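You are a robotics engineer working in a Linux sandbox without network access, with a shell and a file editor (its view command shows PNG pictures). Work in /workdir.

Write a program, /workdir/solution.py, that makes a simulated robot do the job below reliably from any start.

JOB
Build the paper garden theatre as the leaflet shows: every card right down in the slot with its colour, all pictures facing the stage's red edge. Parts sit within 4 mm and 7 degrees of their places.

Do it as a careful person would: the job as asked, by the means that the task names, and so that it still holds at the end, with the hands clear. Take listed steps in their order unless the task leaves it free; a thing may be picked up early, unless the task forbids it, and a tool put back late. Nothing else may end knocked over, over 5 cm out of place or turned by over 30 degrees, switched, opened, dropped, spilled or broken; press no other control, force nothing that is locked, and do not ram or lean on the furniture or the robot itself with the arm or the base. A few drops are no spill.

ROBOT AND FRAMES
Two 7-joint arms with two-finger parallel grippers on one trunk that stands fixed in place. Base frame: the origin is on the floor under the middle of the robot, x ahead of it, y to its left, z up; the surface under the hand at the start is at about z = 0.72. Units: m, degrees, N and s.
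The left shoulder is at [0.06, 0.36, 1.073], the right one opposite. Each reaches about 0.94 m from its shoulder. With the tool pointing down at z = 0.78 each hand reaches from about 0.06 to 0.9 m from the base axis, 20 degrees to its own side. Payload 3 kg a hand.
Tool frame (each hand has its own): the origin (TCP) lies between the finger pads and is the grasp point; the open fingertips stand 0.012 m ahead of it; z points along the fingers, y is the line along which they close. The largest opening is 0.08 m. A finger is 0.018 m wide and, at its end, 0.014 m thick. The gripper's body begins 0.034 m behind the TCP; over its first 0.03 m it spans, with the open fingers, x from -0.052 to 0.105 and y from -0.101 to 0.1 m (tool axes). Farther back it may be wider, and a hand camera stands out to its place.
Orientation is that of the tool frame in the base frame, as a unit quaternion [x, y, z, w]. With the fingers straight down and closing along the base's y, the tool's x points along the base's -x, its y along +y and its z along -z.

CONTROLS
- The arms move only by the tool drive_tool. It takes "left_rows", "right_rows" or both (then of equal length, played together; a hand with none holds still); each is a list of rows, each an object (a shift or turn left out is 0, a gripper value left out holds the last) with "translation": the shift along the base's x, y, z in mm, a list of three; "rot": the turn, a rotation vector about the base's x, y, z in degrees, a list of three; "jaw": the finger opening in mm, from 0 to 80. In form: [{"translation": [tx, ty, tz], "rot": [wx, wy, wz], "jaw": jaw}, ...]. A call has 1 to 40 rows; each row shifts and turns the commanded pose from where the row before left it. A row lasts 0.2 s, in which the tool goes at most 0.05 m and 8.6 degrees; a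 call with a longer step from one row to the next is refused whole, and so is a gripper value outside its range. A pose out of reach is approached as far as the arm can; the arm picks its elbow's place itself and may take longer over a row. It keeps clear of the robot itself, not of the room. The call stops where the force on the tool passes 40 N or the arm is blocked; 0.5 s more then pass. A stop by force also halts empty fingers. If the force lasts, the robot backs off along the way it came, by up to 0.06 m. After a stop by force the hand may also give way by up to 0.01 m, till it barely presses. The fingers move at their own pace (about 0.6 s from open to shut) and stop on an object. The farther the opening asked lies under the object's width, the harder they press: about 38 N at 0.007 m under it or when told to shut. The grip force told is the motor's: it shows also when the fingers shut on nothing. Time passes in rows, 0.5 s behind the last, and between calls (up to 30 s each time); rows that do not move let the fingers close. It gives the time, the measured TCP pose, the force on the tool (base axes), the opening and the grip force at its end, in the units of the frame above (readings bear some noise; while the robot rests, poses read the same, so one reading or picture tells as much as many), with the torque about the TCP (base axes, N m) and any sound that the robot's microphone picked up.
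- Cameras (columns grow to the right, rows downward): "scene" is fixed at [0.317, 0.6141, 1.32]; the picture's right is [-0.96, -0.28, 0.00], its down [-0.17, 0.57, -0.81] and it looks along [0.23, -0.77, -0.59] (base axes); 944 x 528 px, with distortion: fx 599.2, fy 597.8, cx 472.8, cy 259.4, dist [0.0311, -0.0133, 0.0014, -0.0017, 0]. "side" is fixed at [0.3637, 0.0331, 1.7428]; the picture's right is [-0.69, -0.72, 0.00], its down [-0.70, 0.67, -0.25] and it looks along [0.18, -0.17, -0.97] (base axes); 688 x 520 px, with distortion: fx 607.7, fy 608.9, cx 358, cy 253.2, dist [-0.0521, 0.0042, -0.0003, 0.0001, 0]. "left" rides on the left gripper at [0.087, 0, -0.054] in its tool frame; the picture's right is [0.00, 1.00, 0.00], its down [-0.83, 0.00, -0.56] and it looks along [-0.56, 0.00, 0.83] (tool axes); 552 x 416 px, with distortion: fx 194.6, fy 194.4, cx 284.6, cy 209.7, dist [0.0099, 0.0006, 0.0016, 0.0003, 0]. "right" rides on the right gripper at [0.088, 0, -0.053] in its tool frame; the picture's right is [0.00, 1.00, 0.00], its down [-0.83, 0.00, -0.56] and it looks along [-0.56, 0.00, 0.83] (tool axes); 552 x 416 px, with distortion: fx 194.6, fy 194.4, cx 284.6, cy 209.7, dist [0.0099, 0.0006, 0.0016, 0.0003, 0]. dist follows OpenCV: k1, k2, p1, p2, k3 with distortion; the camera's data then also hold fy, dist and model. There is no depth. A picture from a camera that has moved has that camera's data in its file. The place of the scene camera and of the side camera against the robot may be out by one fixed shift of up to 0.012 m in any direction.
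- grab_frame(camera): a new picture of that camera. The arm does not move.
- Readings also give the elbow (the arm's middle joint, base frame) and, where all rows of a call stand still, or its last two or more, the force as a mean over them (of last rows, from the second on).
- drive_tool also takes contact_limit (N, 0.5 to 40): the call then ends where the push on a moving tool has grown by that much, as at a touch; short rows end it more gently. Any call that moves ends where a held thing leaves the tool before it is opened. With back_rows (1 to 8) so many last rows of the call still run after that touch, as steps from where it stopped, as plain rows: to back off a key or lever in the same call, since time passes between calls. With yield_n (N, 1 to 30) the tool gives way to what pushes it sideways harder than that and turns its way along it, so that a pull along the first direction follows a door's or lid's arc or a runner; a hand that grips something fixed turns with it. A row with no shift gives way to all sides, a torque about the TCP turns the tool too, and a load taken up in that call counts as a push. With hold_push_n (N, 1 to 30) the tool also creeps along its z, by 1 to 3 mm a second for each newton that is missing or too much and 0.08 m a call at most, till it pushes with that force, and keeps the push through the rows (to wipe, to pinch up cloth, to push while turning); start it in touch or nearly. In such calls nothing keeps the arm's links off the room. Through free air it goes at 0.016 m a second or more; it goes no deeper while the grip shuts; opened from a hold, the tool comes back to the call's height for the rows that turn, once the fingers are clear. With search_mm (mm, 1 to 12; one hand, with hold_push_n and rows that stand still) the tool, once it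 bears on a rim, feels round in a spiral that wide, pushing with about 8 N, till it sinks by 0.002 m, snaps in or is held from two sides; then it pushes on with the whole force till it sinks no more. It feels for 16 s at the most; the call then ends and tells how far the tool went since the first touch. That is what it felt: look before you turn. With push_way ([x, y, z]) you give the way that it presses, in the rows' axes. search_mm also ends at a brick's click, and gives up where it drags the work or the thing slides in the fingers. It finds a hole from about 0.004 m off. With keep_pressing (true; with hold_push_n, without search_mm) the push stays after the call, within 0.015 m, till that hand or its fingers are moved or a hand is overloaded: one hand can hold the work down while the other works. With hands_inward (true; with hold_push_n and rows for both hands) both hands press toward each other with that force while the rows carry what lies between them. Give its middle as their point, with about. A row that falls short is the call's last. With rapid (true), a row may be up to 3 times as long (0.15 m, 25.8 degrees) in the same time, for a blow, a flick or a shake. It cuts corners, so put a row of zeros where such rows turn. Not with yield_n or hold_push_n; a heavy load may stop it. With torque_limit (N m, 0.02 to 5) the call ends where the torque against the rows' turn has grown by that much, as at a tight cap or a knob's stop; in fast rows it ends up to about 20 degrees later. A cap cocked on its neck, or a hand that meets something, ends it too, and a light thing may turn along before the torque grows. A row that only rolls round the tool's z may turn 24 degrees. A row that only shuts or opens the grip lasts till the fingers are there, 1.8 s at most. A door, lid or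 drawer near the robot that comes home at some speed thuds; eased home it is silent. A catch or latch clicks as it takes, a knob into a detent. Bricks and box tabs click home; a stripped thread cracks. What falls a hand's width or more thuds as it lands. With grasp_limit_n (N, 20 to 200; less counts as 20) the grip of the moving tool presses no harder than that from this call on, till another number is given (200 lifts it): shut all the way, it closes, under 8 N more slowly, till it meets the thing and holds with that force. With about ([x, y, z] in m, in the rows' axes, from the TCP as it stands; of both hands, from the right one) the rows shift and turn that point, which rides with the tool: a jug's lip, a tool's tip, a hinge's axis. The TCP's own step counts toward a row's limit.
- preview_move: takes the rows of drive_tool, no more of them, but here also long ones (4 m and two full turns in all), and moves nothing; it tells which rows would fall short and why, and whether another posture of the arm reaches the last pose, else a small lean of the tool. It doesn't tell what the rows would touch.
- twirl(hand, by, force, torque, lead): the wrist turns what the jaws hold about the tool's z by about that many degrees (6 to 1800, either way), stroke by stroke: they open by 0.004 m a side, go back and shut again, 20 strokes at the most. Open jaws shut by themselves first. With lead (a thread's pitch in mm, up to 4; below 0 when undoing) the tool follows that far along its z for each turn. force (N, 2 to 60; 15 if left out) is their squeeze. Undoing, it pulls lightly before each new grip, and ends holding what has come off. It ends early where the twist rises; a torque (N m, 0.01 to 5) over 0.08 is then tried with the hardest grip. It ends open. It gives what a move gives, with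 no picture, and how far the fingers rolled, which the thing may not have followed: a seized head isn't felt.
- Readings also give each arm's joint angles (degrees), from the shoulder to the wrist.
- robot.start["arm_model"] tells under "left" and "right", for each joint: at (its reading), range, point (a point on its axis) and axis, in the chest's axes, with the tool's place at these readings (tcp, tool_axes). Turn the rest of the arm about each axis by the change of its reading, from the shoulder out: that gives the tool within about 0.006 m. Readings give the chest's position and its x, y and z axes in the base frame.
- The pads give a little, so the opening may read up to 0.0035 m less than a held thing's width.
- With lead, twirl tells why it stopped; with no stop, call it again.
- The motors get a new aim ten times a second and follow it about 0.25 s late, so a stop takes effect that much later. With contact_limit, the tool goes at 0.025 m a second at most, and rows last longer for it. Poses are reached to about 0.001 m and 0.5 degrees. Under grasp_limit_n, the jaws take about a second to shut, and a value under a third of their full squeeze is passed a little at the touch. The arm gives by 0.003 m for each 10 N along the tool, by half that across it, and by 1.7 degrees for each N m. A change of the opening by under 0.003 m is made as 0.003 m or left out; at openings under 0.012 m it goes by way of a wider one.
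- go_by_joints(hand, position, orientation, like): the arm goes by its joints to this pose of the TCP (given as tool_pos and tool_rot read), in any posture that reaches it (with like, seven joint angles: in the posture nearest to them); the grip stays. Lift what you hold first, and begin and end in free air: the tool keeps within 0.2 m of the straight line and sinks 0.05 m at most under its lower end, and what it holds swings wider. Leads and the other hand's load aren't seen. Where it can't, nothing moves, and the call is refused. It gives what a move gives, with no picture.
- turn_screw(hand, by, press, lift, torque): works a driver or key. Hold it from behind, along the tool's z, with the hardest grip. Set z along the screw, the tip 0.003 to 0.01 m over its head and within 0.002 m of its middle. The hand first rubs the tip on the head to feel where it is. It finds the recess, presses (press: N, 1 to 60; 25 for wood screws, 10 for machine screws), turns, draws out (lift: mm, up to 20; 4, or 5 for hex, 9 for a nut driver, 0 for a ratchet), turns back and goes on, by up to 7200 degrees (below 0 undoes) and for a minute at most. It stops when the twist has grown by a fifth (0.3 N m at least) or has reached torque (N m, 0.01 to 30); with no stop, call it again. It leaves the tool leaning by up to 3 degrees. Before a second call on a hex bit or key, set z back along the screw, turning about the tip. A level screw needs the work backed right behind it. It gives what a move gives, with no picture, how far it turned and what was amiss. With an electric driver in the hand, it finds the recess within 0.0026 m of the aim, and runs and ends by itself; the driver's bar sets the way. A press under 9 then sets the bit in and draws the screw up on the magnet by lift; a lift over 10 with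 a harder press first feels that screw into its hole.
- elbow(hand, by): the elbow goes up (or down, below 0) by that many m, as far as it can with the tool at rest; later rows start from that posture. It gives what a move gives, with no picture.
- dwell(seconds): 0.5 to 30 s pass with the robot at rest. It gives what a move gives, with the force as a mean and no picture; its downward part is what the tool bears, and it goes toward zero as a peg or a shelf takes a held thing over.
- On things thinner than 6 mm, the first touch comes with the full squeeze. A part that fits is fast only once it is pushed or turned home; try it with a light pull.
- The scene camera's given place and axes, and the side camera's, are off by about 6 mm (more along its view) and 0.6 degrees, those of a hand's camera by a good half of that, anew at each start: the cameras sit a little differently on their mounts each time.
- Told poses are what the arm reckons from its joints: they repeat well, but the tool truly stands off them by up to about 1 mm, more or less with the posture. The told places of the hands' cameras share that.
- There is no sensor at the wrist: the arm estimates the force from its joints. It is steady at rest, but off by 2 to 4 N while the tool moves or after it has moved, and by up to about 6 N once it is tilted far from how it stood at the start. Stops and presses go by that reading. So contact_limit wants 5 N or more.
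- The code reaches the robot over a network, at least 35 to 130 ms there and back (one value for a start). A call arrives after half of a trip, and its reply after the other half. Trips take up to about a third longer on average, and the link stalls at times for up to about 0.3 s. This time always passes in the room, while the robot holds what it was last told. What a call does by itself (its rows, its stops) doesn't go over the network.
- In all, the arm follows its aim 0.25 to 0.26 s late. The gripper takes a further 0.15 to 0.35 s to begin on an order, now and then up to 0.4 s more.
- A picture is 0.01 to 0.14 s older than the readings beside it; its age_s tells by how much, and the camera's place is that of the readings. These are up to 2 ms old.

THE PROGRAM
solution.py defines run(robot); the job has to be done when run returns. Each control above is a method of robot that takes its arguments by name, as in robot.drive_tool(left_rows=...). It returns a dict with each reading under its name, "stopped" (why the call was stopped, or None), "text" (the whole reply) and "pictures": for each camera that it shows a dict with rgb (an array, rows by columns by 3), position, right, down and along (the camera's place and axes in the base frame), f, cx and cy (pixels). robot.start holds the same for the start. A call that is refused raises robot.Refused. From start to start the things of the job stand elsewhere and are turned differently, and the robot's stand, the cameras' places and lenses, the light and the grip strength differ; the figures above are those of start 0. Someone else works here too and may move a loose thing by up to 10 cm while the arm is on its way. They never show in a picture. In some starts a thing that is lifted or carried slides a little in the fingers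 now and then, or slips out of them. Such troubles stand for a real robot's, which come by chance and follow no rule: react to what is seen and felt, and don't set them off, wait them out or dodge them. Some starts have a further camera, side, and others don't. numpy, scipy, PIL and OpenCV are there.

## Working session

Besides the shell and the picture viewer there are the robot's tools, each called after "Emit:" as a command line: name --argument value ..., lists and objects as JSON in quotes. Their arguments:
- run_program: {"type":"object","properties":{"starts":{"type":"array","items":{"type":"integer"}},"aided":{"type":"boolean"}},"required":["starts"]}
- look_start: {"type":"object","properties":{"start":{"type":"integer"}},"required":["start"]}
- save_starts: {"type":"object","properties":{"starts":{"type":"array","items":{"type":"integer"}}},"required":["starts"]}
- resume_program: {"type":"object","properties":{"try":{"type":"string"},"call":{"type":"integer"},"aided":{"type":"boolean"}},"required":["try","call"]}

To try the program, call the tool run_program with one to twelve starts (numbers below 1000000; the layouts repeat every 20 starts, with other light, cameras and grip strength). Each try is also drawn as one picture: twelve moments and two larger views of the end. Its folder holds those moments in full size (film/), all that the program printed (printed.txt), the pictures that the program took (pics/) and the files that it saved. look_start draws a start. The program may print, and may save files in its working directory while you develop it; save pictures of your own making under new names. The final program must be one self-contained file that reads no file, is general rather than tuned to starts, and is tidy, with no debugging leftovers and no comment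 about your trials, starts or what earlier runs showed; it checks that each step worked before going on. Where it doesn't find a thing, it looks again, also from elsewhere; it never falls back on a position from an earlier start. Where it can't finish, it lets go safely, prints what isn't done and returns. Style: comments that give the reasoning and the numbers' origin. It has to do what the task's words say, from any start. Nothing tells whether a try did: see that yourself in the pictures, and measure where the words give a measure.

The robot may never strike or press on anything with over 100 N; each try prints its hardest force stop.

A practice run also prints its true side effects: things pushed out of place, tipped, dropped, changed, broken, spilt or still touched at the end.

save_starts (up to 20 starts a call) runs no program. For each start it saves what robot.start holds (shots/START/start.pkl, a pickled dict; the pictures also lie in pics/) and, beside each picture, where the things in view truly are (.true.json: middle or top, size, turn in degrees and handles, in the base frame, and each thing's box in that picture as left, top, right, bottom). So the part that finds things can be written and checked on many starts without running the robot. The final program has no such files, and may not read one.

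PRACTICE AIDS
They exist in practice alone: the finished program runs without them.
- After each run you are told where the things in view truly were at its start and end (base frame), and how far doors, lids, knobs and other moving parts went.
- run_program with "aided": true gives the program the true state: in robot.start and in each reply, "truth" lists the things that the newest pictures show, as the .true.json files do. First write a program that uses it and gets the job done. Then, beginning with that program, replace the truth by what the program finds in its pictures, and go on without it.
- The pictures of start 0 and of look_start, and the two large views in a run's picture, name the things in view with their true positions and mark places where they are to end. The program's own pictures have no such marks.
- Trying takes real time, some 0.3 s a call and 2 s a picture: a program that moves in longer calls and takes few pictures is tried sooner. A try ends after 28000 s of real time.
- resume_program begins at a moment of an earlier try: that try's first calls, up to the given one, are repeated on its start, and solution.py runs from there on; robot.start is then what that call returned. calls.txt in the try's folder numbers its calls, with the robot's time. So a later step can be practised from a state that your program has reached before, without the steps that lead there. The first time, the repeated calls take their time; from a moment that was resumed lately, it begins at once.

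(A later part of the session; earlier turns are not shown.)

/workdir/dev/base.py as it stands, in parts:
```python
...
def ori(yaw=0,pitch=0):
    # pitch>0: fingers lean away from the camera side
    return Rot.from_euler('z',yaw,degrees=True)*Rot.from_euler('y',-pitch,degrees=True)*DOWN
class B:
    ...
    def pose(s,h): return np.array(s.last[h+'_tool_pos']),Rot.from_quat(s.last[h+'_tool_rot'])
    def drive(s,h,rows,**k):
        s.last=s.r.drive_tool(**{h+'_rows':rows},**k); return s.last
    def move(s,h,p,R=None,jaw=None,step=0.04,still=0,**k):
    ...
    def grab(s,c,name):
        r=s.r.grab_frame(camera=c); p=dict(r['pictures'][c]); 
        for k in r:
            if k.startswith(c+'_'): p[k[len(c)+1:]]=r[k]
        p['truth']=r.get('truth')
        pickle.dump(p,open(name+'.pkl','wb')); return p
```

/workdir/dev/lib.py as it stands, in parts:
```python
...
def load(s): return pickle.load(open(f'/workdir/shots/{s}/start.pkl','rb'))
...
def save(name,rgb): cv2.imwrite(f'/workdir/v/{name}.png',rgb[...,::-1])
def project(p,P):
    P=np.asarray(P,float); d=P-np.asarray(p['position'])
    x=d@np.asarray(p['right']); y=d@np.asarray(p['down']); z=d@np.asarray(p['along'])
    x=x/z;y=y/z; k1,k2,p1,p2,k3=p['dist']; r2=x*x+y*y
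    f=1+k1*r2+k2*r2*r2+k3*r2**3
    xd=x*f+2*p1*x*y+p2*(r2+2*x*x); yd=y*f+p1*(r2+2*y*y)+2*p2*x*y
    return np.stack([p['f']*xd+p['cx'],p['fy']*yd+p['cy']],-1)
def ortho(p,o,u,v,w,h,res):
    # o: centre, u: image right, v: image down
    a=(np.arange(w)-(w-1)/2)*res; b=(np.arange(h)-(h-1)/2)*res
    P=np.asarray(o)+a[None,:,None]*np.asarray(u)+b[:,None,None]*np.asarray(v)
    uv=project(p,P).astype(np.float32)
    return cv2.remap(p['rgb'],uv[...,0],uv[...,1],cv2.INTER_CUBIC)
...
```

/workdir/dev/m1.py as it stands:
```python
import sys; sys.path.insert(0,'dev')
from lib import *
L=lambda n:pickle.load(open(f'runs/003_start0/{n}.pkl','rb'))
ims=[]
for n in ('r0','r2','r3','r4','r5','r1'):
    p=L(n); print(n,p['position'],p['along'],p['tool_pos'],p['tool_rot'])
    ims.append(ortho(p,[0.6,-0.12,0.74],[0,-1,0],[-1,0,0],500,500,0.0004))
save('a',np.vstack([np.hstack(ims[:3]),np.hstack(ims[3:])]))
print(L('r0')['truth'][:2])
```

View /workdir/v/a.png

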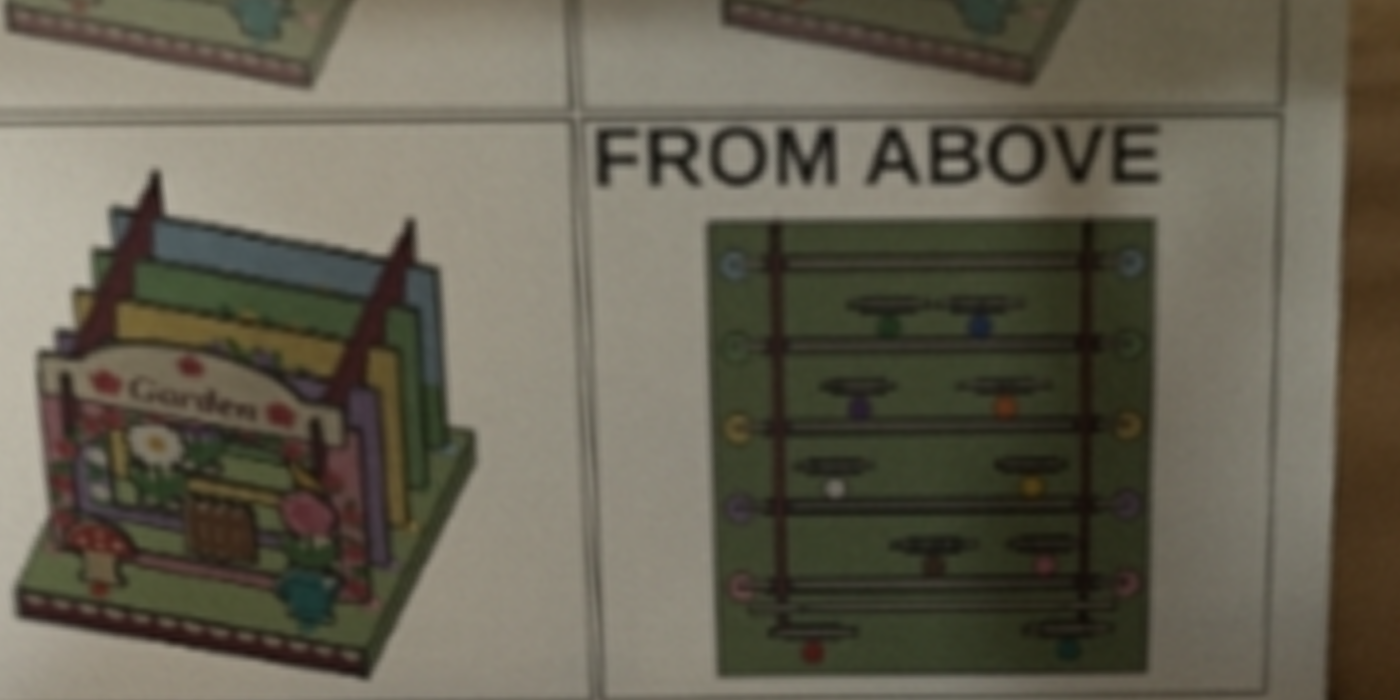

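```bash
cd /workdir; cat > dev/m2.py <<'E'
import sys; sys.path.insert(0,'dev')
from lib import *
from scipy.spatial.transform import Rotation as Rot
np.set_printoptions(precision=2,suppress=True,linewidth=200)
ims=[]
for s in range(20):
    d=load(s); o=''
    for h in ('left','right'):
        p=d['pictures'][h]; R=Rot.from_quat(d[h+'_tool_rot'])
        C=np.stack([p['right'],p['down'],p['along']],1)
        m=R.inv().apply(p['position']-d[h+'_tool_pos'])*1000
        M=R.inv()*Rot.from_matrix(C)
        N=Rot.from_matrix(np.array([[0,1,0],[-0.826,0,-0.5635],[-0.5635,0,0.826]]).T)
        o+=f"{m} {(M*N.inv()).as_rotvec(degrees=True)} {p['f']} {p['cx']} {p['cy']} {p['dist'][:2]*100}|"
    print(s,o)
    if s<12: ims.append(cv2.resize(np.hstack([d['pictures']['right']['rgb'][255:325,160:220],d['pictures']['right']['rgb'][255:325,355:415]]),None,fx=3,fy=3,interpolation=cv2.INTER_CUBIC))
save('a',np.vstack([np.hstack(ims[i*4:i*4+4]) for i in range(3)]))
E
python3 dev/m2.py; sed -i "s/,p\['tool_pos'\],p\['tool_rot'\]//; s/save('a'/save('b'/" dev/m1.py; python3 dev/m1.py
```

```text
0 [ 85.6    0.24 -53.4 ] [0.01 0.01 0.01] 194.6 284.6 209.7 [0.99 0.06]|[ 86.7    1.2  -52.57] [ 0.07  0.   -0.09] 194.6 284.6 209.7 [0.99 0.06]|
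1 [ 87.29  -0.1  -53.47] [-0.07  0.17 -0.02] 194.6 284.6 209.7 [0.99 0.06]|[ 87.3  -1.2 -52.8] [-0.04  0.11  0.02] 194.6 284.6 209.7 [0.99 0.06]|
2 [ 87.    -0.83 -53.37] [ 0.06  0.17 -0.05] 194.6 284.6 209.7 [0.99 0.06]|[ 85.3   -1.13 -53.1 ] [0.09 0.09 0.03] 194.6 284.6 209.7 [0.99 0.06]|
3 [ 86.4   0.6 -52.6] [-0.08  0.08 -0.1 ] 194.6 284.6 209.7 [0.99 0.06]|[ 88.3   -0.12 -53.2 ] [-0.05  0.11 -0.09] 194.6 284.6 209.7 [0.99 0.06]|
4 [ 87.3    0.17 -53.7 ] [-0.03  0.16  0.05] 194.6 284.6 209.7 [0.99 0.06]|[ 87.79  -1.4  -52.98] [-0.04  0.2  -0.03] 194.6 284.6 209.7 [0.99 0.06]|
5 [ 86.01   0.4  -53.13] [ 0.02  0.01 -0.07] 194.6 284.6 209.7 [0.99 0.06]|[ 86.6    1.07 -53.13] [0.01 0.05 0.01] 194.6 284.6 209.7 [0.99 0.06]|
6 [ 87.1   -0.63 -53.5 ] [0.14 0.09 0.06] 194.6 284.6 209.7 [0.99 0.06]|[ 86.2   -1.53 -53.1 ] [0.1  0.09 0.1 ] 194.6 284.6 209.7 [0.99 0.06]|
7 [ 86.1    0.27 -53.5 ] [0.03 0.15 0.04] 194.6 284.6 209.7 [0.99 0.06]|[ 86.9   1.5 -52.9] [ 0.01  0.12 -0.02] 194.6 284.6 209.7 [0.99 0.06]|
8 [ 85.8   0.  -53.2] [-0.03  0.09 -0.07] 194.6 284.6 209.7 [0.99 0.06]|[ 86.4    1.57 -52.9 ] [-0.06  0.06 -0.02] 194.6 284.6 209.7 [0.99 0.06]|
9 [ 86.4  -0.6 -53.3] [-0.09  0.04 -0.  ] 194.6 284.6 209.7 [0.99 0.06]|[ 85.7   -0.43 -53.5 ] [-0.05  0.07  0.07] 194.6 284.6 209.7 [0.99 0.06]|
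10 [ 87.29   0.03 -53.57] [0.03 0.19 0.07] 194.6 284.6 209.7 [0.99 0.06]|[ 87.1   -0.73 -53.  ] [0.   0.2  0.08] 194.6 284.6 209.7 [0.99 0.06]|
11 [ 86.9   0.6 -53.8] [-0.06  0.04 -0.05] 194.6 284.6 209.7 [0.99 0.06]|[ 87.9   -0.02 -53.1 ] [-0.04  0.02  0.01] 194.6 284.6 209.7 [0.99 0.06]|
12 [ 86.3    0.67 -53.6 ] [ 0.04 -0.    0.13] 194.6 284.6 209.7 [0.99 0.06]|[ 87.5    1.17 -53.1 ] [ 0.05 -0.01  0.16] 194.6 284.6 209.7 [0.99 0.06]|
13 [ 85.7   0.4 -53.5] [-0.    0.13  0.03] 194.6 284.6 209.7 [0.99 0.06]|[ 87.     1.97 -52.9 ] [0.02 0.11 0.01] 194.6 284.6 209.7 [0.99 0.06]|
14 [ 86.1   0.2 -53.5] [0.02 0.07 0.06] 194.6 284.6 209.7 [0.99 0.06]|[ 86.6   1.7 -53. ] [0.02 0.07 0.06] 194.6 284.6 209.7 [0.99 0.06]|
15 [ 87.3   -0.02 -53.6 ] [0.02 0.14 0.07] 194.6 284.6 209.7 [0.99 0.06]|[ 87.2   -1.03 -53.  ] [-0.01  0.08  0.14] 194.6 284.6 209.7 [0.99 0.06]|
16 [ 87.3   -0.03 -53.5 ] [0.05 0.01 0.06] 194.6 284.6 209.7 [0.99 0.06]|[ 87.   -1.7 -52.8] [ 0.04  0.03 -0.04] 194.6 284.6 209.7 [0.99 0.06]|
17 [ 87.6  -0.2 -53.3] [-0.03  0.24 -0.01] 194.6 284.6 209.7 [0.99 0.06]|[ 87.3  -1.7 -52.9] [-0.01  0.17 -0.01] 194.6 284.6 209.7 [0.99 0.06]|
18 [ 87.1   0.7 -53.6] [-0.02  0.07 -0.04] 194.6 284.6 209.7 [0.99 0.06]|[ 88.4  -0.3 -52.8] [-0.02  0.03 -0.07] 194.6 284.6 209.7 [0.99 0.06]|
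19 [ 86.2  -0.4 -53.5] [-0.04  0.14 -0.02] 194.6 284.6 209.7 [0.99 0.06]|[ 85.5    0.73 -53.17] [-0.04  0.2  -0.03] 194.6 284.6 209.7 [0.99 0.06]|
r0 [ 0.4936 -0.1179  0.9028] [ 0.5642 -0.003  -0.8256]
r2 [ 0.5514 -0.1286  0.9085] [ 0.0761  0.0015 -0.9971]
r3 [ 0.5514 -0.1287  0.9888] [ 7.270e-02 -4.000e-04 -9.973e-01]
r4 [ 0.6005 -0.2267  0.9023] [ 0.0014  0.561  -0.8279]
r5 [ 0.6003 -0.2255  0.8519] [ 0.0017  0.5603 -0.8283]
r1 [ 0.498  -0.1194  0.8798] [ 0.2383  0.0053 -0.9712]
[{'name': 'card rose', 'centre': [0.465, -0.26, 0.756], 'size': [0.027, 0.003, 0.061], 'yaw': -90.0, 'tilt': 0, 'foot_top_z': [0.726, 0.787]}, {'name': 'card tulip', 'centre': [0.465, -0.328, 0.757], 'size': [0.027, 0.003, 0.061], 'yaw': -90.0, 'tilt': 0, 'foot_top_z': [0.726, 0.787]}]
```

View /workdir/v/a.png

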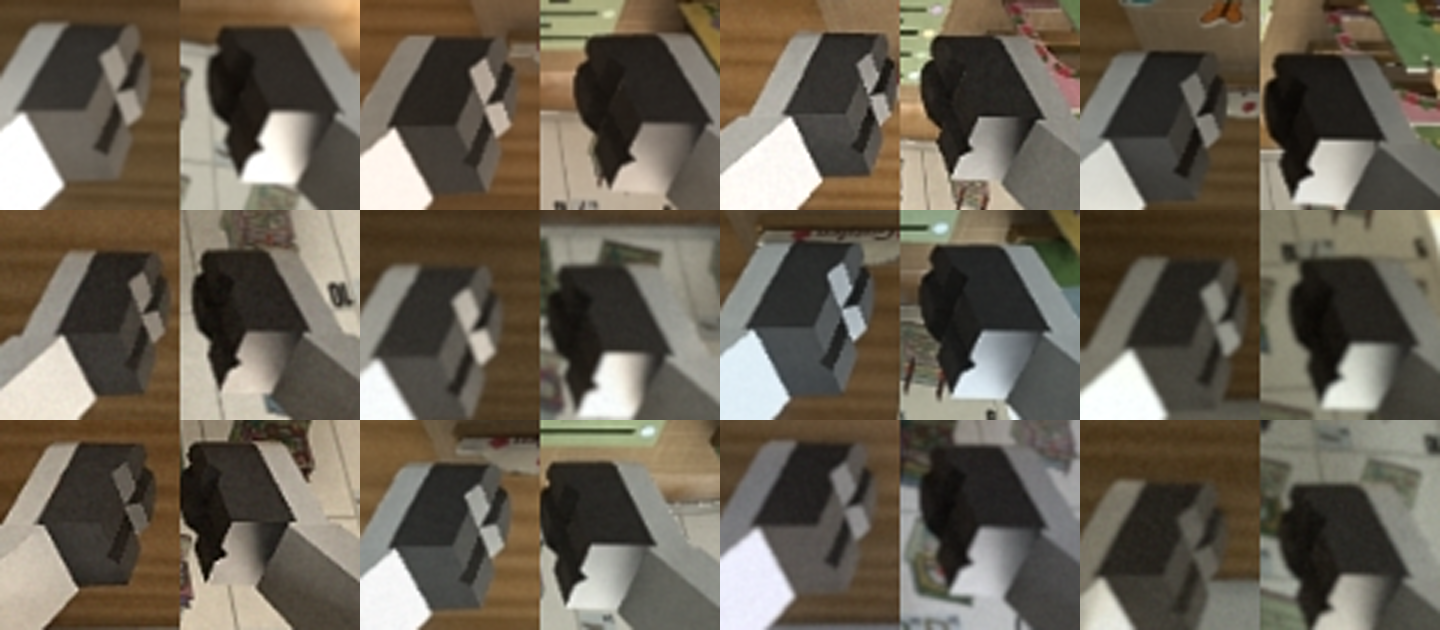

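View /workdir/v/b.png

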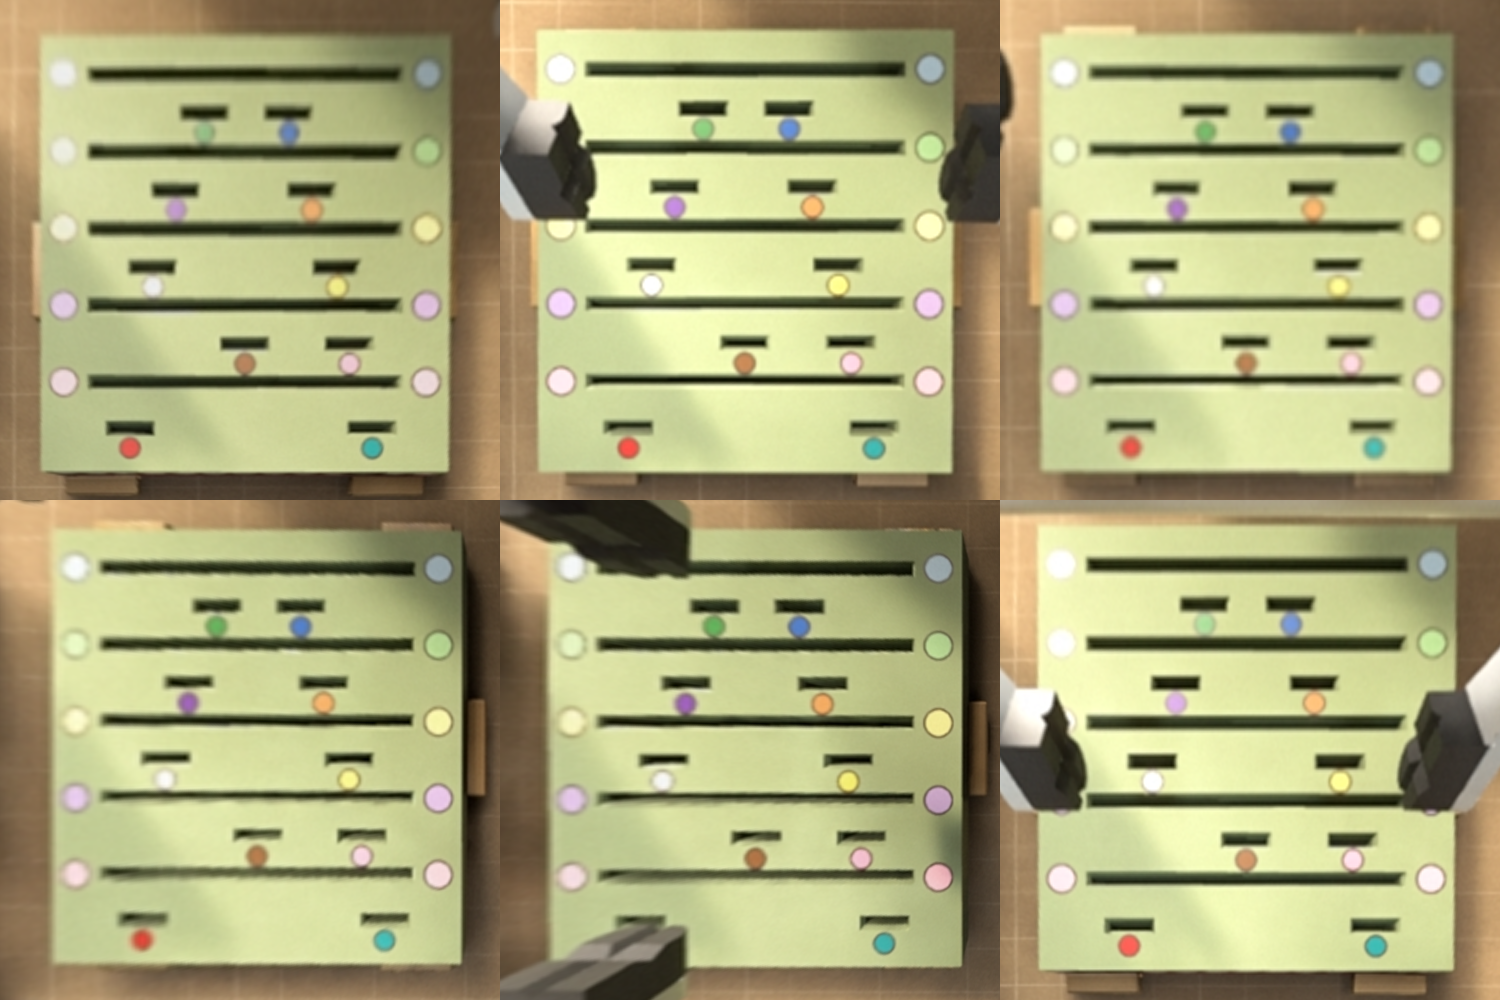

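```bash
cd /workdir; cat > dev/m3.py <<'E'
import sys; sys.path.insert(0,'dev')
from lib import *
from scipy.optimize import least_squares
from scipy.spatial.transform import Rotation as Rot
from scipy.ndimage import map_coordinates
np.set_printoptions(precision=2,suppress=True,linewidth=200)
L=lambda n:pickle.load(open(f'runs/003_start0/{n}.pkl','rb'))
# dots as in the r3 rectification
px=[(64,73),(64,150),(64,227),(64,304),(64,381),(429,73),(429,150),(429,227),(429,304),(429,381),(205,132),(290,132),(177,209),(313,209),(154,286),(338,286),(246,363),(351,363),(131,447),(374,447)]
rad=np.array([5.5]*10+[4]*10)
X=np.array([[600-(v-249.5)*.4,-120-(u-249.5)*.4] for u,v in px])
names=('r0','r2','r3','r4','r5','r1')
off={'r0':(0,0),'r2':(-2,-2),'r3':(0,0),'r4':(11,-6),'r5':(9,-6),'r1':(0,-3)}
skip={'r2':[1,2,6,7],'r5':[0,18],'r1':[2,3,7,8,0,1]}
def fitdot(p,c,r,z):
    th=np.linspace(0,2*np.pi,32,endpoint=False); N=np.stack([np.cos(th),np.sin(th)],1)
    im=p['rgb'].astype(float)
    for it,w in enumerate((3,1.5,1.0)):
        s=np.linspace(-w,w,25)
        P=c+N[:,None]*(r+s)[None,:,None]
        uv=project(p,np.concatenate([P,np.full(P.shape[:2]+(1,),z)],-1)/1000)
        v=np.stack([map_coordinates(im[...,k],[uv[...,1],uv[...,0]],order=3) for k in range(3)],-1)
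        g=np.linalg.norm(np.diff(v,axis=1),axis=-1)**3
        e=(g*(s[1:]+s[:-1])/2).sum(1)/g.sum(1)
        A=np.c_[N,np.ones(32)]
        x=least_squares(lambda x:A@x-e,np.zeros(3),loss='cauchy',f_scale=0.3).x
        c=c+x[:2]; r=r+x[2]
    return c,r,np.std(A@x-e)
obs=[]
for i,n in enumerate(names):
    p=L(n)
    for j in range(20):
        if j in skip.get(n,[]): continue
        c,r,e=fitdot(p,X[j]-np.array(off[n])[::-1]*.4,rad[j],740)
        if e<0.3: obs.append((i,j,project(p,np.r_[c,740]/1000),r))
print(len(obs), np.median([o[3] for o in obs if o[1]<10]),np.median([o[3] for o in obs if o[1]>=10]))
P=[L(n) for n in names]
def cam(p,m):
    C=np.stack([p['right'],p['down'],p['along']],1); q=dict(p)
    q['position']=p['position']+C@m[:3]/1000; C=C@Rot.from_rotvec(m[3:],degrees=True).as_matrix()
    q['right'],q['down'],q['along']=C.T; return q
def res(x):
    D=x[:40].reshape(20,2); z=x[40]; m=x[41:47]; e=x[47:].reshape(-1,6)
    Q=[cam(cam(p,m),e[i]) for i,p in enumerate(P)]
    r=[(project(Q[i],np.r_[D[j],z]/1000)-uv)/0.15 for i,j,uv,_ in obs]
    return np.r_[np.ravel(r),m[:3]/3,m[3:]/0.5,(e/[.3,.3,.3,.05,.05,.05]).ravel()]
s=least_squares(res,np.r_[X.ravel(),740,np.zeros(6+6*len(P))],loss='soft_l1')
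x=s.x; print('z',x[40],'mount',x[41:47]); print(x[47:].reshape(-1,6)); print('rms px',np.sqrt(np.mean((s.fun[:2*len(obs)]*.15)**2)))
D=x[:40].reshape(20,2); c=D[:10].mean(0); print(c); print(D-c)
Q=[cam(cam(p,x[41:47]),x[47:].reshape(-1,6)[i]) for i,p in enumerate(P)]
pickle.dump((Q,c,x[40],x[41:47]),open('dev/q.pkl','wb'))
a=ortho(Q[1],np.r_[c[0]-10,c[1],x[40]]/1000,[0,-1,0],[-1,0,0],1000,1000,0.0002)
b=ortho(Q[4],np.r_[c[0]-10,c[1],x[40]]/1000,[0,-1,0],[-1,0,0],1000,1000,0.0002)
save('a',np.hstack([a,b]))
E
python3 dev/m3.py
```

```text
100 4.825744831618295 4.335143465176093
z 742.16900588668 mount [-1.62  4.81  4.02  0.21  0.25 -0.18]
[[-0.17 -0.08  0.15  0.03 -0.03  0.02]
 [ 0.   -0.12 -0.03  0.05  0.   -0.02]
 [ 0.07  0.11 -0.03 -0.01  0.01 -0.04]
 [ 0.17  0.08 -0.17 -0.03 -0.    0.03]
 [-0.16  0.05 -0.01 -0.04 -0.02  0.04]
 [ 0.06 -0.01  0.11  0.01  0.03 -0.04]]
rms px 0.12552285924818246
[ 611.84 -119.04]
[[ 60.14  71.39]
 [ 29.94  71.19]
 [ -0.18  71.18]
 [-30.28  71.02]
 [-60.34  70.93]
 [ 60.33 -71.02]
 [ 30.17 -71.04]
 [  0.16 -71.16]
 [-29.94 -71.22]
 [-60.   -71.27]
 [ 36.96  16.05]
 [ 37.3  -17.02]
 [  6.86  27.08]
 [  7.5  -26.01]
 [-23.2   35.96]
 [-22.84 -36.11]
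 [-53.03  -0.18]
 [-52.94 -41.21]
 [-86.12  44.74]
 [-85.9  -50.29]]
```

View /workdir/v/a.png

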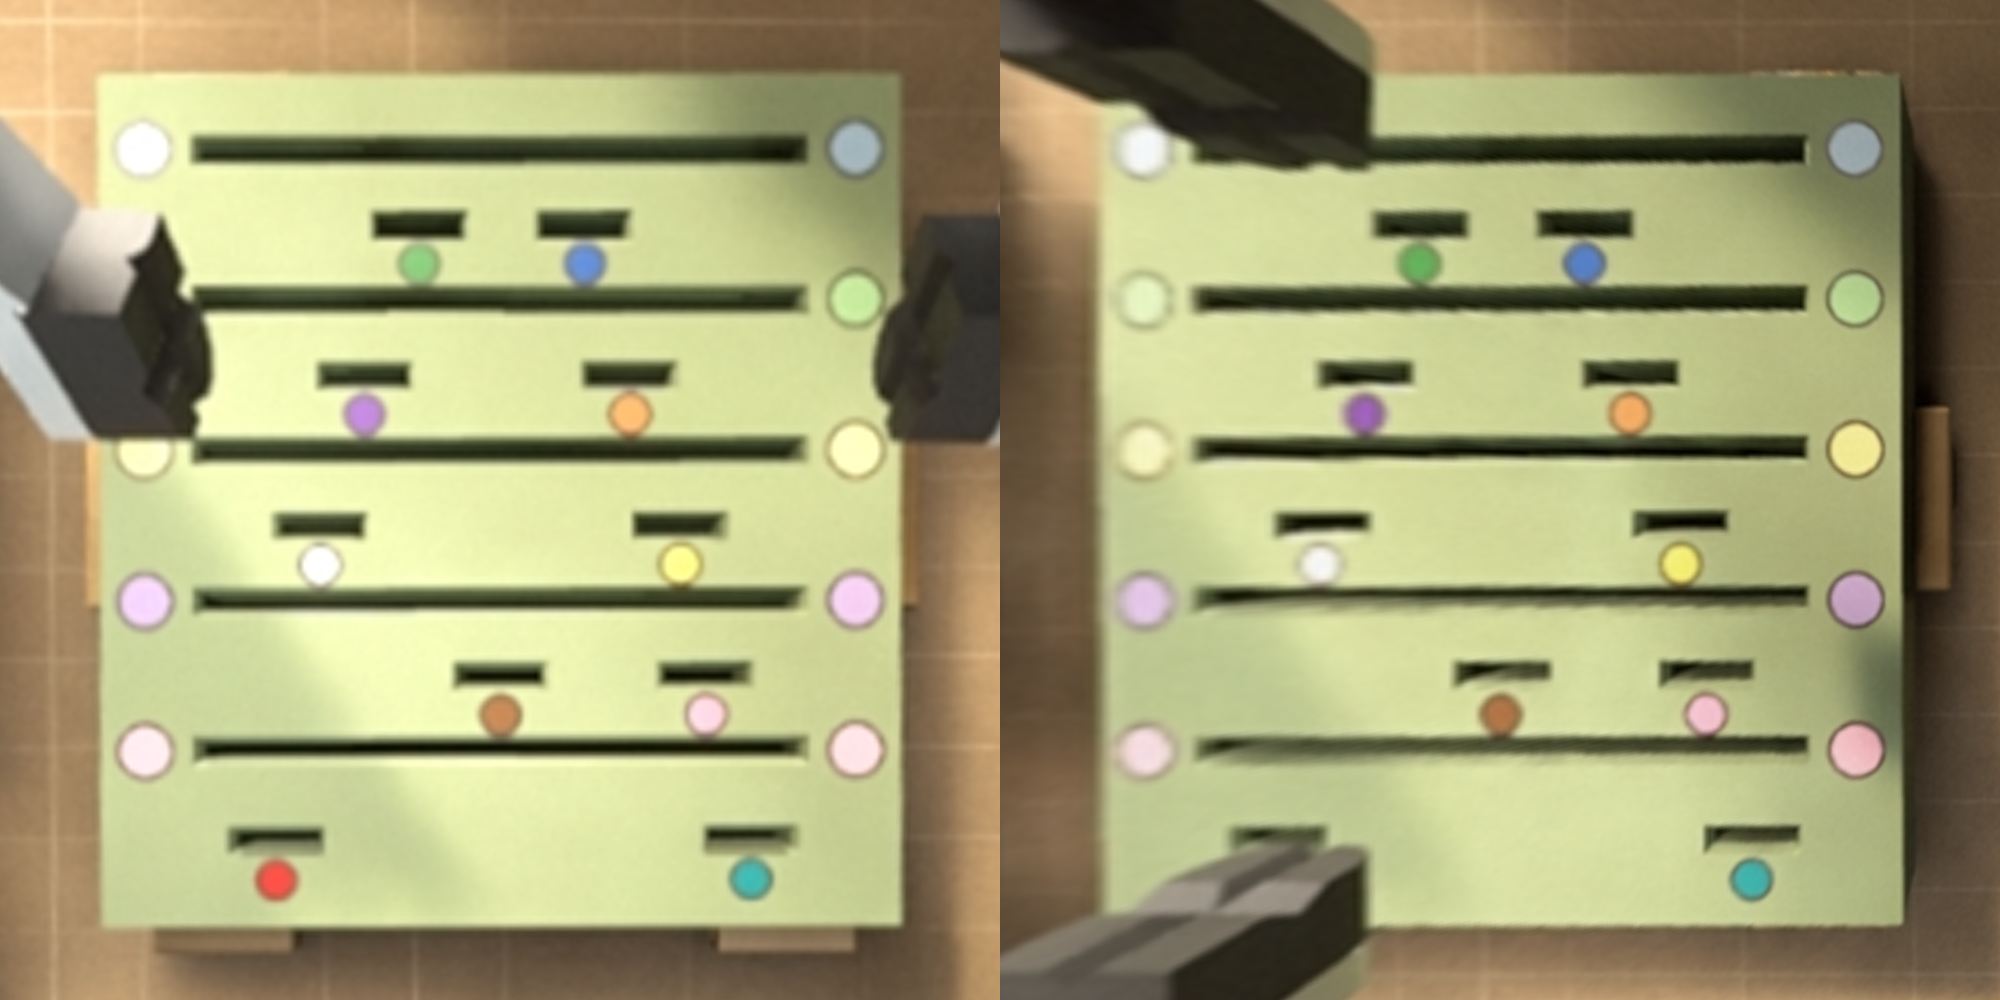

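```bash
cd /workdir; cat > dev/kin.py <<'E'
import sys; sys.path.insert(0,'/workdir/dev')
from lib import *
from base import ori
from scipy.spatial.transform import Rotation as Rot
np.set_printoptions(precision=3,suppress=True,linewidth=200)
d=load(0)
for h in ('left','right'):
    m=d['arm_model'][h]; P=np.array(m['point']); A=np.array(m['axis']); T=np.array(m['tcp']); X=np.array(m['tool_axes'])
    print(h,np.linalg.norm(P[3]-P[1]),np.linalg.norm(P[4]-P[3]),X@(P[5]-T),X@(P[6]-T))
def stretch(h,p,R):
    S=np.array([0.06,0.36 if h=='left' else -0.36,1.073]); z=R.apply([0,0,1]); F=np.array(p)-0.207*z-S
    a=F@z; r=np.linalg.norm(F-a*z); return np.hypot(a,r-0.088)
if __name__=='__main__':
    print(stretch('right',[0.9306,-0.1804,0.9798],ori(-13.9,30)),stretch('right',[0.8995,-0.3109,0.9798],ori(-13.9,30)),stretch('right',[0.9298,-0.1773,0.979],ori(-13.9,30)),stretch('left',[0.846,0.308,0.78],ori(0,0)))
    lay=sorted({(0,0),(.15,.1),(.1,-.1),(.15,-.05),(.05,.05),(.05,0),(.05,-.05),(-.05,0),(.05,-.1),(0,.1),(0,-.1),(.15,.05),(.15,-.1),(.15,0),(.1,.1)})
    for dx,dy in lay:
        o=f'{dx:5} {dy:5} '
        for h,sg in (('left',1),('right',-1)):
            for off,lean in ((0,0),(0.04,0),(0.04,20),(0.045,35)):
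                R=ori(-90*sg,lean)
                o+=f" {stretch(h,[0.692+dx,0.08+dy+sg*off,0.83],R):.3f}/{stretch(h,[0.672+dx,-0.12+dy+sg*off,0.83],R):.3f}"
            o+=' |'
        print(o)
    print('combs')
    for dx,dy in lay:
        o=f'{dx:5} {dy:5} '
        for h,sg in (('left',1),('right',-1)):
            for off,lean in ((0,0),(0.0,20),(0.015,35)):
                R=ori(0,lean)
                o+=f" {stretch(h,[0.58+dx-off,0.24+dy,0.75],R):.3f}/{stretch(h,[0.612+dx-off,-0.12+dy-sg*0.057,0.855],R):.3f}"
            o+=' |'
        print(o,f"sign {stretch('right',[0.685+dx,-0.43+dy,0.75],ori(90,0)):.3f} tree {stretch('right',[0.615+dx,-0.26+dy,0.78],ori(90,0)):.3f} {stretch('right',[0.657+dx,-0.104+dy,0.78],ori(90,0)):.3f} {stretch('right',[0.657+dx,-0.104+dy,0.78],ori(90,15)):.3f} {stretch('right',[0.657+dx,-0.104+dy,0.78],ori(90,25)):.3f}")
E
python3 dev/kin.py
```

```text
left 0.326562168660119 0.39277019998976503 [ 0.085  0.022 -0.207] [ 0.   0.  -0.1]
right 0.3265740038643615 0.3926719241300554 [ 0.088  0.    -0.207] [-0.   0.  -0.1]
0.7194081877968341 0.6666617580902736 0.7193490885728001 0.7049833988280234
-0.05     0  0.559/0.652 0.543/0.627 0.522/0.590 0.512/0.568 | 0.643/0.524 0.619/0.510 0.585/0.492 0.566/0.486 |
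    0  -0.1  0.650/0.756 0.631/0.729 0.603/0.688 0.588/0.664 | 0.631/0.541 0.613/0.533 0.588/0.527 0.575/0.529 |
    0     0  0.604/0.691 0.589/0.667 0.569/0.631 0.561/0.611 | 0.683/0.571 0.661/0.557 0.629/0.540 0.611/0.535 |
    0   0.1  0.570/0.633 0.560/0.613 0.550/0.585 0.549/0.569 | 0.744/0.613 0.719/0.595 0.681/0.569 0.658/0.556 |
 0.05  -0.1  0.694/0.793 0.675/0.767 0.649/0.728 0.635/0.705 | 0.675/0.590 0.658/0.583 0.635/0.577 0.623/0.579 |
 0.05 -0.05  0.671/0.761 0.654/0.736 0.631/0.700 0.620/0.679 | 0.699/0.602 0.680/0.592 0.652/0.581 0.638/0.579 |
 0.05     0  0.650/0.731 0.636/0.708 0.617/0.674 0.609/0.655 | 0.725/0.617 0.704/0.605 0.673/0.589 0.656/0.584 |
 0.05  0.05  0.633/0.702 0.621/0.681 0.607/0.651 0.602/0.634 | 0.753/0.636 0.730/0.621 0.696/0.601 0.677/0.592 |
  0.1  -0.1  0.738/0.831 0.720/0.806 0.695/0.769 0.682/0.747 | 0.720/0.639 0.704/0.632 0.682/0.627 0.671/0.628 |
  0.1   0.1  0.667/0.720 0.658/0.702 0.649/0.676 0.648/0.663 | 0.822/0.702 0.799/0.686 0.764/0.663 0.744/0.652 |
 0.15  -0.1  0.782/0.870 0.766/0.847 0.742/0.811 0.729/0.789 | 0.766/0.688 0.750/0.681 0.729/0.676 0.719/0.678 |
 0.15 -0.05  0.762/0.841 0.747/0.819 0.727/0.785 0.717/0.766 | 0.787/0.698 0.770/0.690 0.745/0.680 0.732/0.678 |
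 0.15     0  0.743/0.813 0.731/0.793 0.714/0.762 0.707/0.745 | 0.810/0.712 0.791/0.701 0.764/0.687 0.748/0.682 |
 0.15  0.05  0.728/0.788 0.718/0.769 0.705/0.741 0.701/0.726 | 0.836/0.728 0.815/0.715 0.784/0.697 0.767/0.689 |
 0.15   0.1  0.715/0.764 0.707/0.747 0.699/0.723 0.698/0.710 | 0.863/0.747 0.841/0.732 0.808/0.710 0.788/0.700 |
combs
-0.05     0  0.414/0.647 0.369/0.604 0.346/0.573 | 0.684/0.495 0.650/0.442 0.627/0.404 | sign 0.505 tree 0.435 0.523 0.506 0.498
    0  -0.1  0.491/0.755 0.444/0.713 0.416/0.682 | 0.644/0.498 0.605/0.439 0.578/0.398 | sign 0.572 tree 0.475 0.536 0.527 0.524
    0     0  0.461/0.682 0.413/0.637 0.387/0.603 | 0.715/0.539 0.679/0.484 0.654/0.444 | sign 0.553 tree 0.484 0.568 0.552 0.545
    0   0.1  0.448/0.616 0.400/0.567 0.375/0.530 | 0.793/0.592 0.759/0.541 0.735/0.503 | sign 0.550 tree 0.509 0.613 0.591 0.580
 0.05  -0.1  0.536/0.789 0.487/0.745 0.457/0.712 | 0.680/0.546 0.639/0.486 0.610/0.443 | sign 0.619 tree 0.524 0.584 0.575 0.573
 0.05 -0.05  0.520/0.753 0.471/0.707 0.441/0.673 | 0.714/0.563 0.674/0.505 0.645/0.463 | sign 0.609 tree 0.526 0.597 0.585 0.581
 0.05     0  0.508/0.719 0.458/0.671 0.429/0.636 | 0.749/0.583 0.710/0.527 0.683/0.486 | sign 0.602 tree 0.532 0.614 0.598 0.592
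 0.05  0.05  0.500/0.686 0.450/0.637 0.421/0.600 | 0.785/0.607 0.748/0.552 0.721/0.512 | sign 0.599 tree 0.542 0.634 0.615 0.607
  0.1  -0.1  0.582/0.824 0.532/0.778 0.499/0.743 | 0.718/0.593 0.674/0.533 0.644/0.489 | sign 0.667 tree 0.573 0.632 0.624 0.622
  0.1   0.1  0.545/0.697 0.493/0.644 0.462/0.605 | 0.855/0.675 0.817/0.621 0.789/0.581 | sign 0.648 tree 0.603 0.700 0.680 0.670
 0.15  -0.1  0.628/0.860 0.577/0.813 0.543/0.776 | 0.757/0.641 0.712/0.580 0.679/0.536 | sign 0.715 tree 0.623 0.681 0.673 0.671
 0.15 -0.05  0.614/0.827 0.562/0.778 0.528/0.741 | 0.787/0.656 0.743/0.597 0.712/0.553 | sign 0.706 tree 0.625 0.692 0.681 0.677
 0.15     0  0.604/0.796 0.551/0.745 0.518/0.707 | 0.820/0.674 0.777/0.616 0.746/0.573 | sign 0.700 tree 0.630 0.707 0.693 0.687
 0.15  0.05  0.597/0.766 0.544/0.714 0.511/0.674 | 0.853/0.695 0.812/0.638 0.782/0.596 | sign 0.697 tree 0.639 0.724 0.708 0.700
 0.15   0.1  0.594/0.739 0.541/0.685 0.507/0.644 | 0.889/0.719 0.848/0.663 0.819/0.622 | sign 0.697 tree 0.651 0.744 0.725 0.716
```

```bash
cd /workdir; cat > dev/m4.py <<'E'
import sys; sys.path.insert(0,'dev')
from lib import *
from scipy.spatial.transform import Rotation as Rot
L=lambda n:pickle.load(open(f'runs/003_start0/{n}.pkl','rb'))
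Q,c,z,m=pickle.load(open('dev/q.pkl','rb'))
def cam(p,m):
    C=np.stack([p['right'],p['down'],p['along']],1); q=dict(p)
    q['position']=p['position']+C@m[:3]/1000; C=C@Rot.from_rotvec(m[3:],degrees=True).as_matrix()
    q['right'],q['down'],q['along']=C.T; return q
def grid(im,res,step=10):
    im=im.copy(); h,w=im.shape[:2]; n=step/res/1000
    for i in range(-20,21):
        x=int(round((w-1)/2+i*n)); y=int(round((h-1)/2+i*n)); col=(255,255,0) if i==0 else (0,255,255)
        if 0<=x<w: im[::4,x]=col
        if 0<=y<h: im[y,::4]=col
    return im
if __name__=='__main__':
  a=grid(ortho(cam(L('r13'),m),[0.685,-0.43,0.745],[0,-1,0],[0,0,-1],700,250,0.00025),0.00025)
  b=grid(ortho(cam(L('r14'),m),[0.685,-0.43,0.745],[0,-1,0],[0,0,-1],700,250,0.00025),0.00025)
  c=grid(ortho(L('l3'),[0.58,0.22,0.758],[1,0,0],[0,-1,0],700,500,0.00025),0.00025)
  save('a',np.hstack([np.vstack([a,b])*np.uint8(1),c]))
E
python3 dev/m4.py
```

```text
(no output)
```

View /workdir/v/a.png

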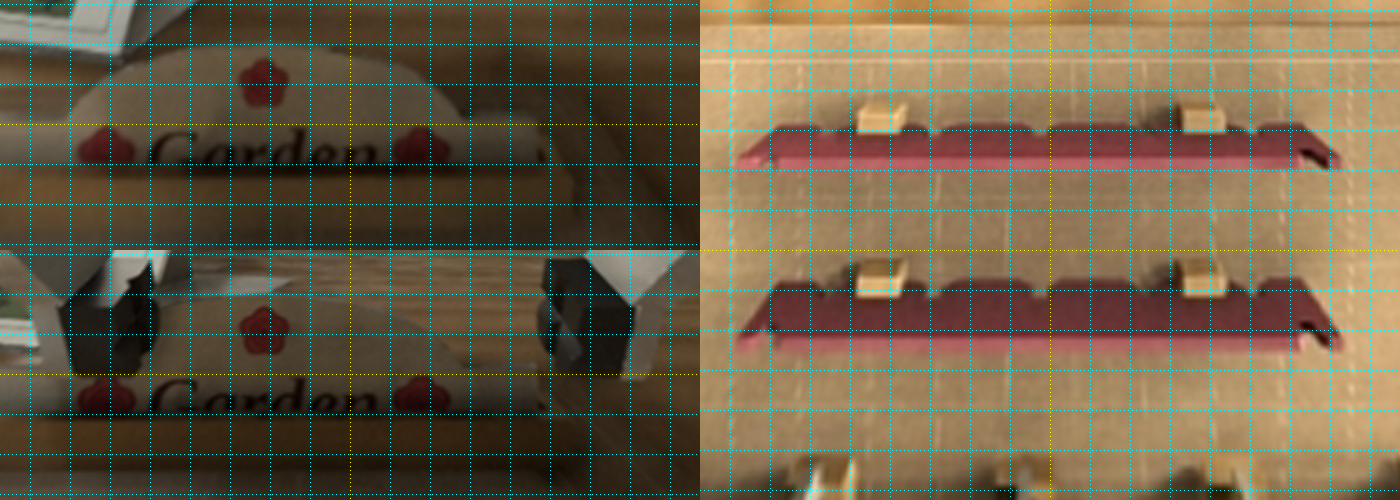

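```bash
cd /workdir; cat > dev/e2.py <<'E'
MOUNT=np.array([0.0865,0,-0.053])
def tr(b,name,near):
    T=[t for t in (b.last.get('truth') or []) if name in t['name']]
    if not T: return None
    t=min(T,key=lambda t:np.linalg.norm(np.array(t['centre'])-near)); return t['centre'],t['yaw'],t['tilt'],t['foot_top_z']
def settle(b,h,p,R):
    b.move(h,p,R); return b.move(h,p,R,still=1)
def show(b,h,name,drop,dist,phi):
    sg=1 if h=='right' else -1; w='left' if h=='right' else 'right'
    Z=Rot.from_euler('z',-25*sg,degrees=True)
    Rh=Z*Rot.from_euler('x',45*sg,degrees=True)*ori(0)
    C=np.array([0.47,0.08*sg,0.95]); n=Rh.apply([0,sg,0])
    Rw=Z*ori(90*sg,-45-phi); pw=C+n*dist-Rw.apply(MOUNT)
    p,R=b.pose(h); b.move(h,[p[0],p[1],0.97])
    b.move(h,C-Rh.apply([0,0,drop]),Rh)
    b.move(w,pw+n*0.1+[0,0.05*sg,0],Rw); b.move(w,pw,Rw,still=2)
    q=b.grab(w,'tmp'); q['hold']=(b.last[h+'_tool_pos'],b.last[h+'_tool_rot']); pickle.dump(q,open('show_'+name+'.pkl','wb'))
    print(b.last[w+'_joint angles'],b.last[h+'_joint angles'])
    b.move(w,pw+n*0.08+[0,0.15*sg,0],Rw)
def job(b,h,name,src,dst,yaw,drop,dist,phi,lift,tag=''):
    print('=====',name)
    R=ori(yaw); src=np.array(src); dst=np.array(dst)
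    b.move(h,src+[0,0,0.1],R,jaw=20)
    settle(b,h,src+[0,0,0.025],R); b.move(h,src,R,still=1)
    r=b.drive(h,[{'jaw':0},{},{},{}]); print('grip',r[h+'_grip_width'],r[h+'_gripper_force'],r[h+'_wrist_force'],tr(b,name,src))
    b.grab(h,'grip_'+name+tag)
    r=b.move(h,src+[0,0,0.02],R,step=0.005); print(tr(b,name,src))
    show(b,h,name+tag,drop,dist,phi)
    b.move(h,[dst[0],dst[1],0.98],R)
    settle(b,h,dst+[0,0,lift],R)
    b.grab(h,'hover_'+name+tag); print('hover',tr(b,name,dst))
    r=b.move(h,dst-[0,0,0.004],R,step=0.002,contact_limit=6); print(tr(b,name,dst),r['text'][:200] if 'bird' in name else '',r.get('sound'))
    r=b.drive(h,[{},{},{}]); print(r[h+'_tool_pos'],r[h+'_wrist_force'],r[h+'_wrist_torque'])
    r=b.drive(h,[{'jaw':12},{},{}]); print('open',r[h+'_grip_width'],r[h+'_tool_pos'],r[h+'_wrist_force'],tr(b,name,dst))
    p,_=b.pose(h); b.move(h,p+[0,0,0.06],R); print('left',tr(b,name,dst))
    b.grab(h,'done_'+name+tag)
def run(robot):
    b=B(robot)
    S=np.array([0.612,-0.12,0.0])
    b.move('left',[0.5,0.35,1.05],ori(0))
    small=[('bird',(0.54,-0.328,0.781),(45,-17)),('tree',(0.615,-0.26,0.789),(45,16)),('butterfly',(0.54,-0.396,0.787),(15,-26)),('lupin',(0.465,-0.464,0.789),(15,27)),('tulip',(0.465,-0.328,0.787),(-15,-36)),('daisy',(0.465,-0.396,0.788),(-15,36)),('rose',(0.465,-0.26,0.787),(-45,-41)),('gate',(0.615,-0.328,0.772),(-45,0)),('can',(0.54,-0.464,0.767),(-78,-50)),('toadstool',(0.54,-0.26,0.773),(-78,45))]
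    for n,s,d in small:
        z=s[2]-0.003
        job(b,'right',n,[s[0],s[1],z],S+[d[0]/1000,d[1]/1000,z+0.003],90,0.025,0.105,10,0.02)
    b.move('right',[0.5,-0.35,1.0],ori(0))
    for n,x,d in (('backdrop',0.692,60),('arch',0.518,30),('arch',0.634,0),('arch',0.46,-30),('arch',0.576,-60)):
        job(b,'left',n,[x,0.08,0.835],S+[d/1000,0,0.838],-90,0.052,0.15,15,0.025,str(d))
    for n,y,d in (('comb',0.195,-57),('comb',0.24,57)):
        job(b,'left',n,[0.58,y,0.754],S+[0,d/1000,0.855],0,0.012,0.13,12,0.025,str(d))
    b.move('left',[0.5,0.35,1.05],ori(0))
    job(b,'right','sign',[0.683,-0.41,0.763],S+[-0.07,0,0.875],90,0.018,0.13,12,0.025)
E
python3 - <<'E'
s=open('/workdir/dev/e2.py').read()
# the combs and the sign are only shown and put back: their places are not known yet
s=s.replace("S+[0,d/1000,0.855]","[0.58,y,0.754]").replace("S+[-0.07,0,0.875]","[0.683,-0.41,0.763]")
open('/workdir/dev/e2.py','w').write(s)
E
cat dev/base.py dev/e2.py > solution.py
```

```text
(no output)
```

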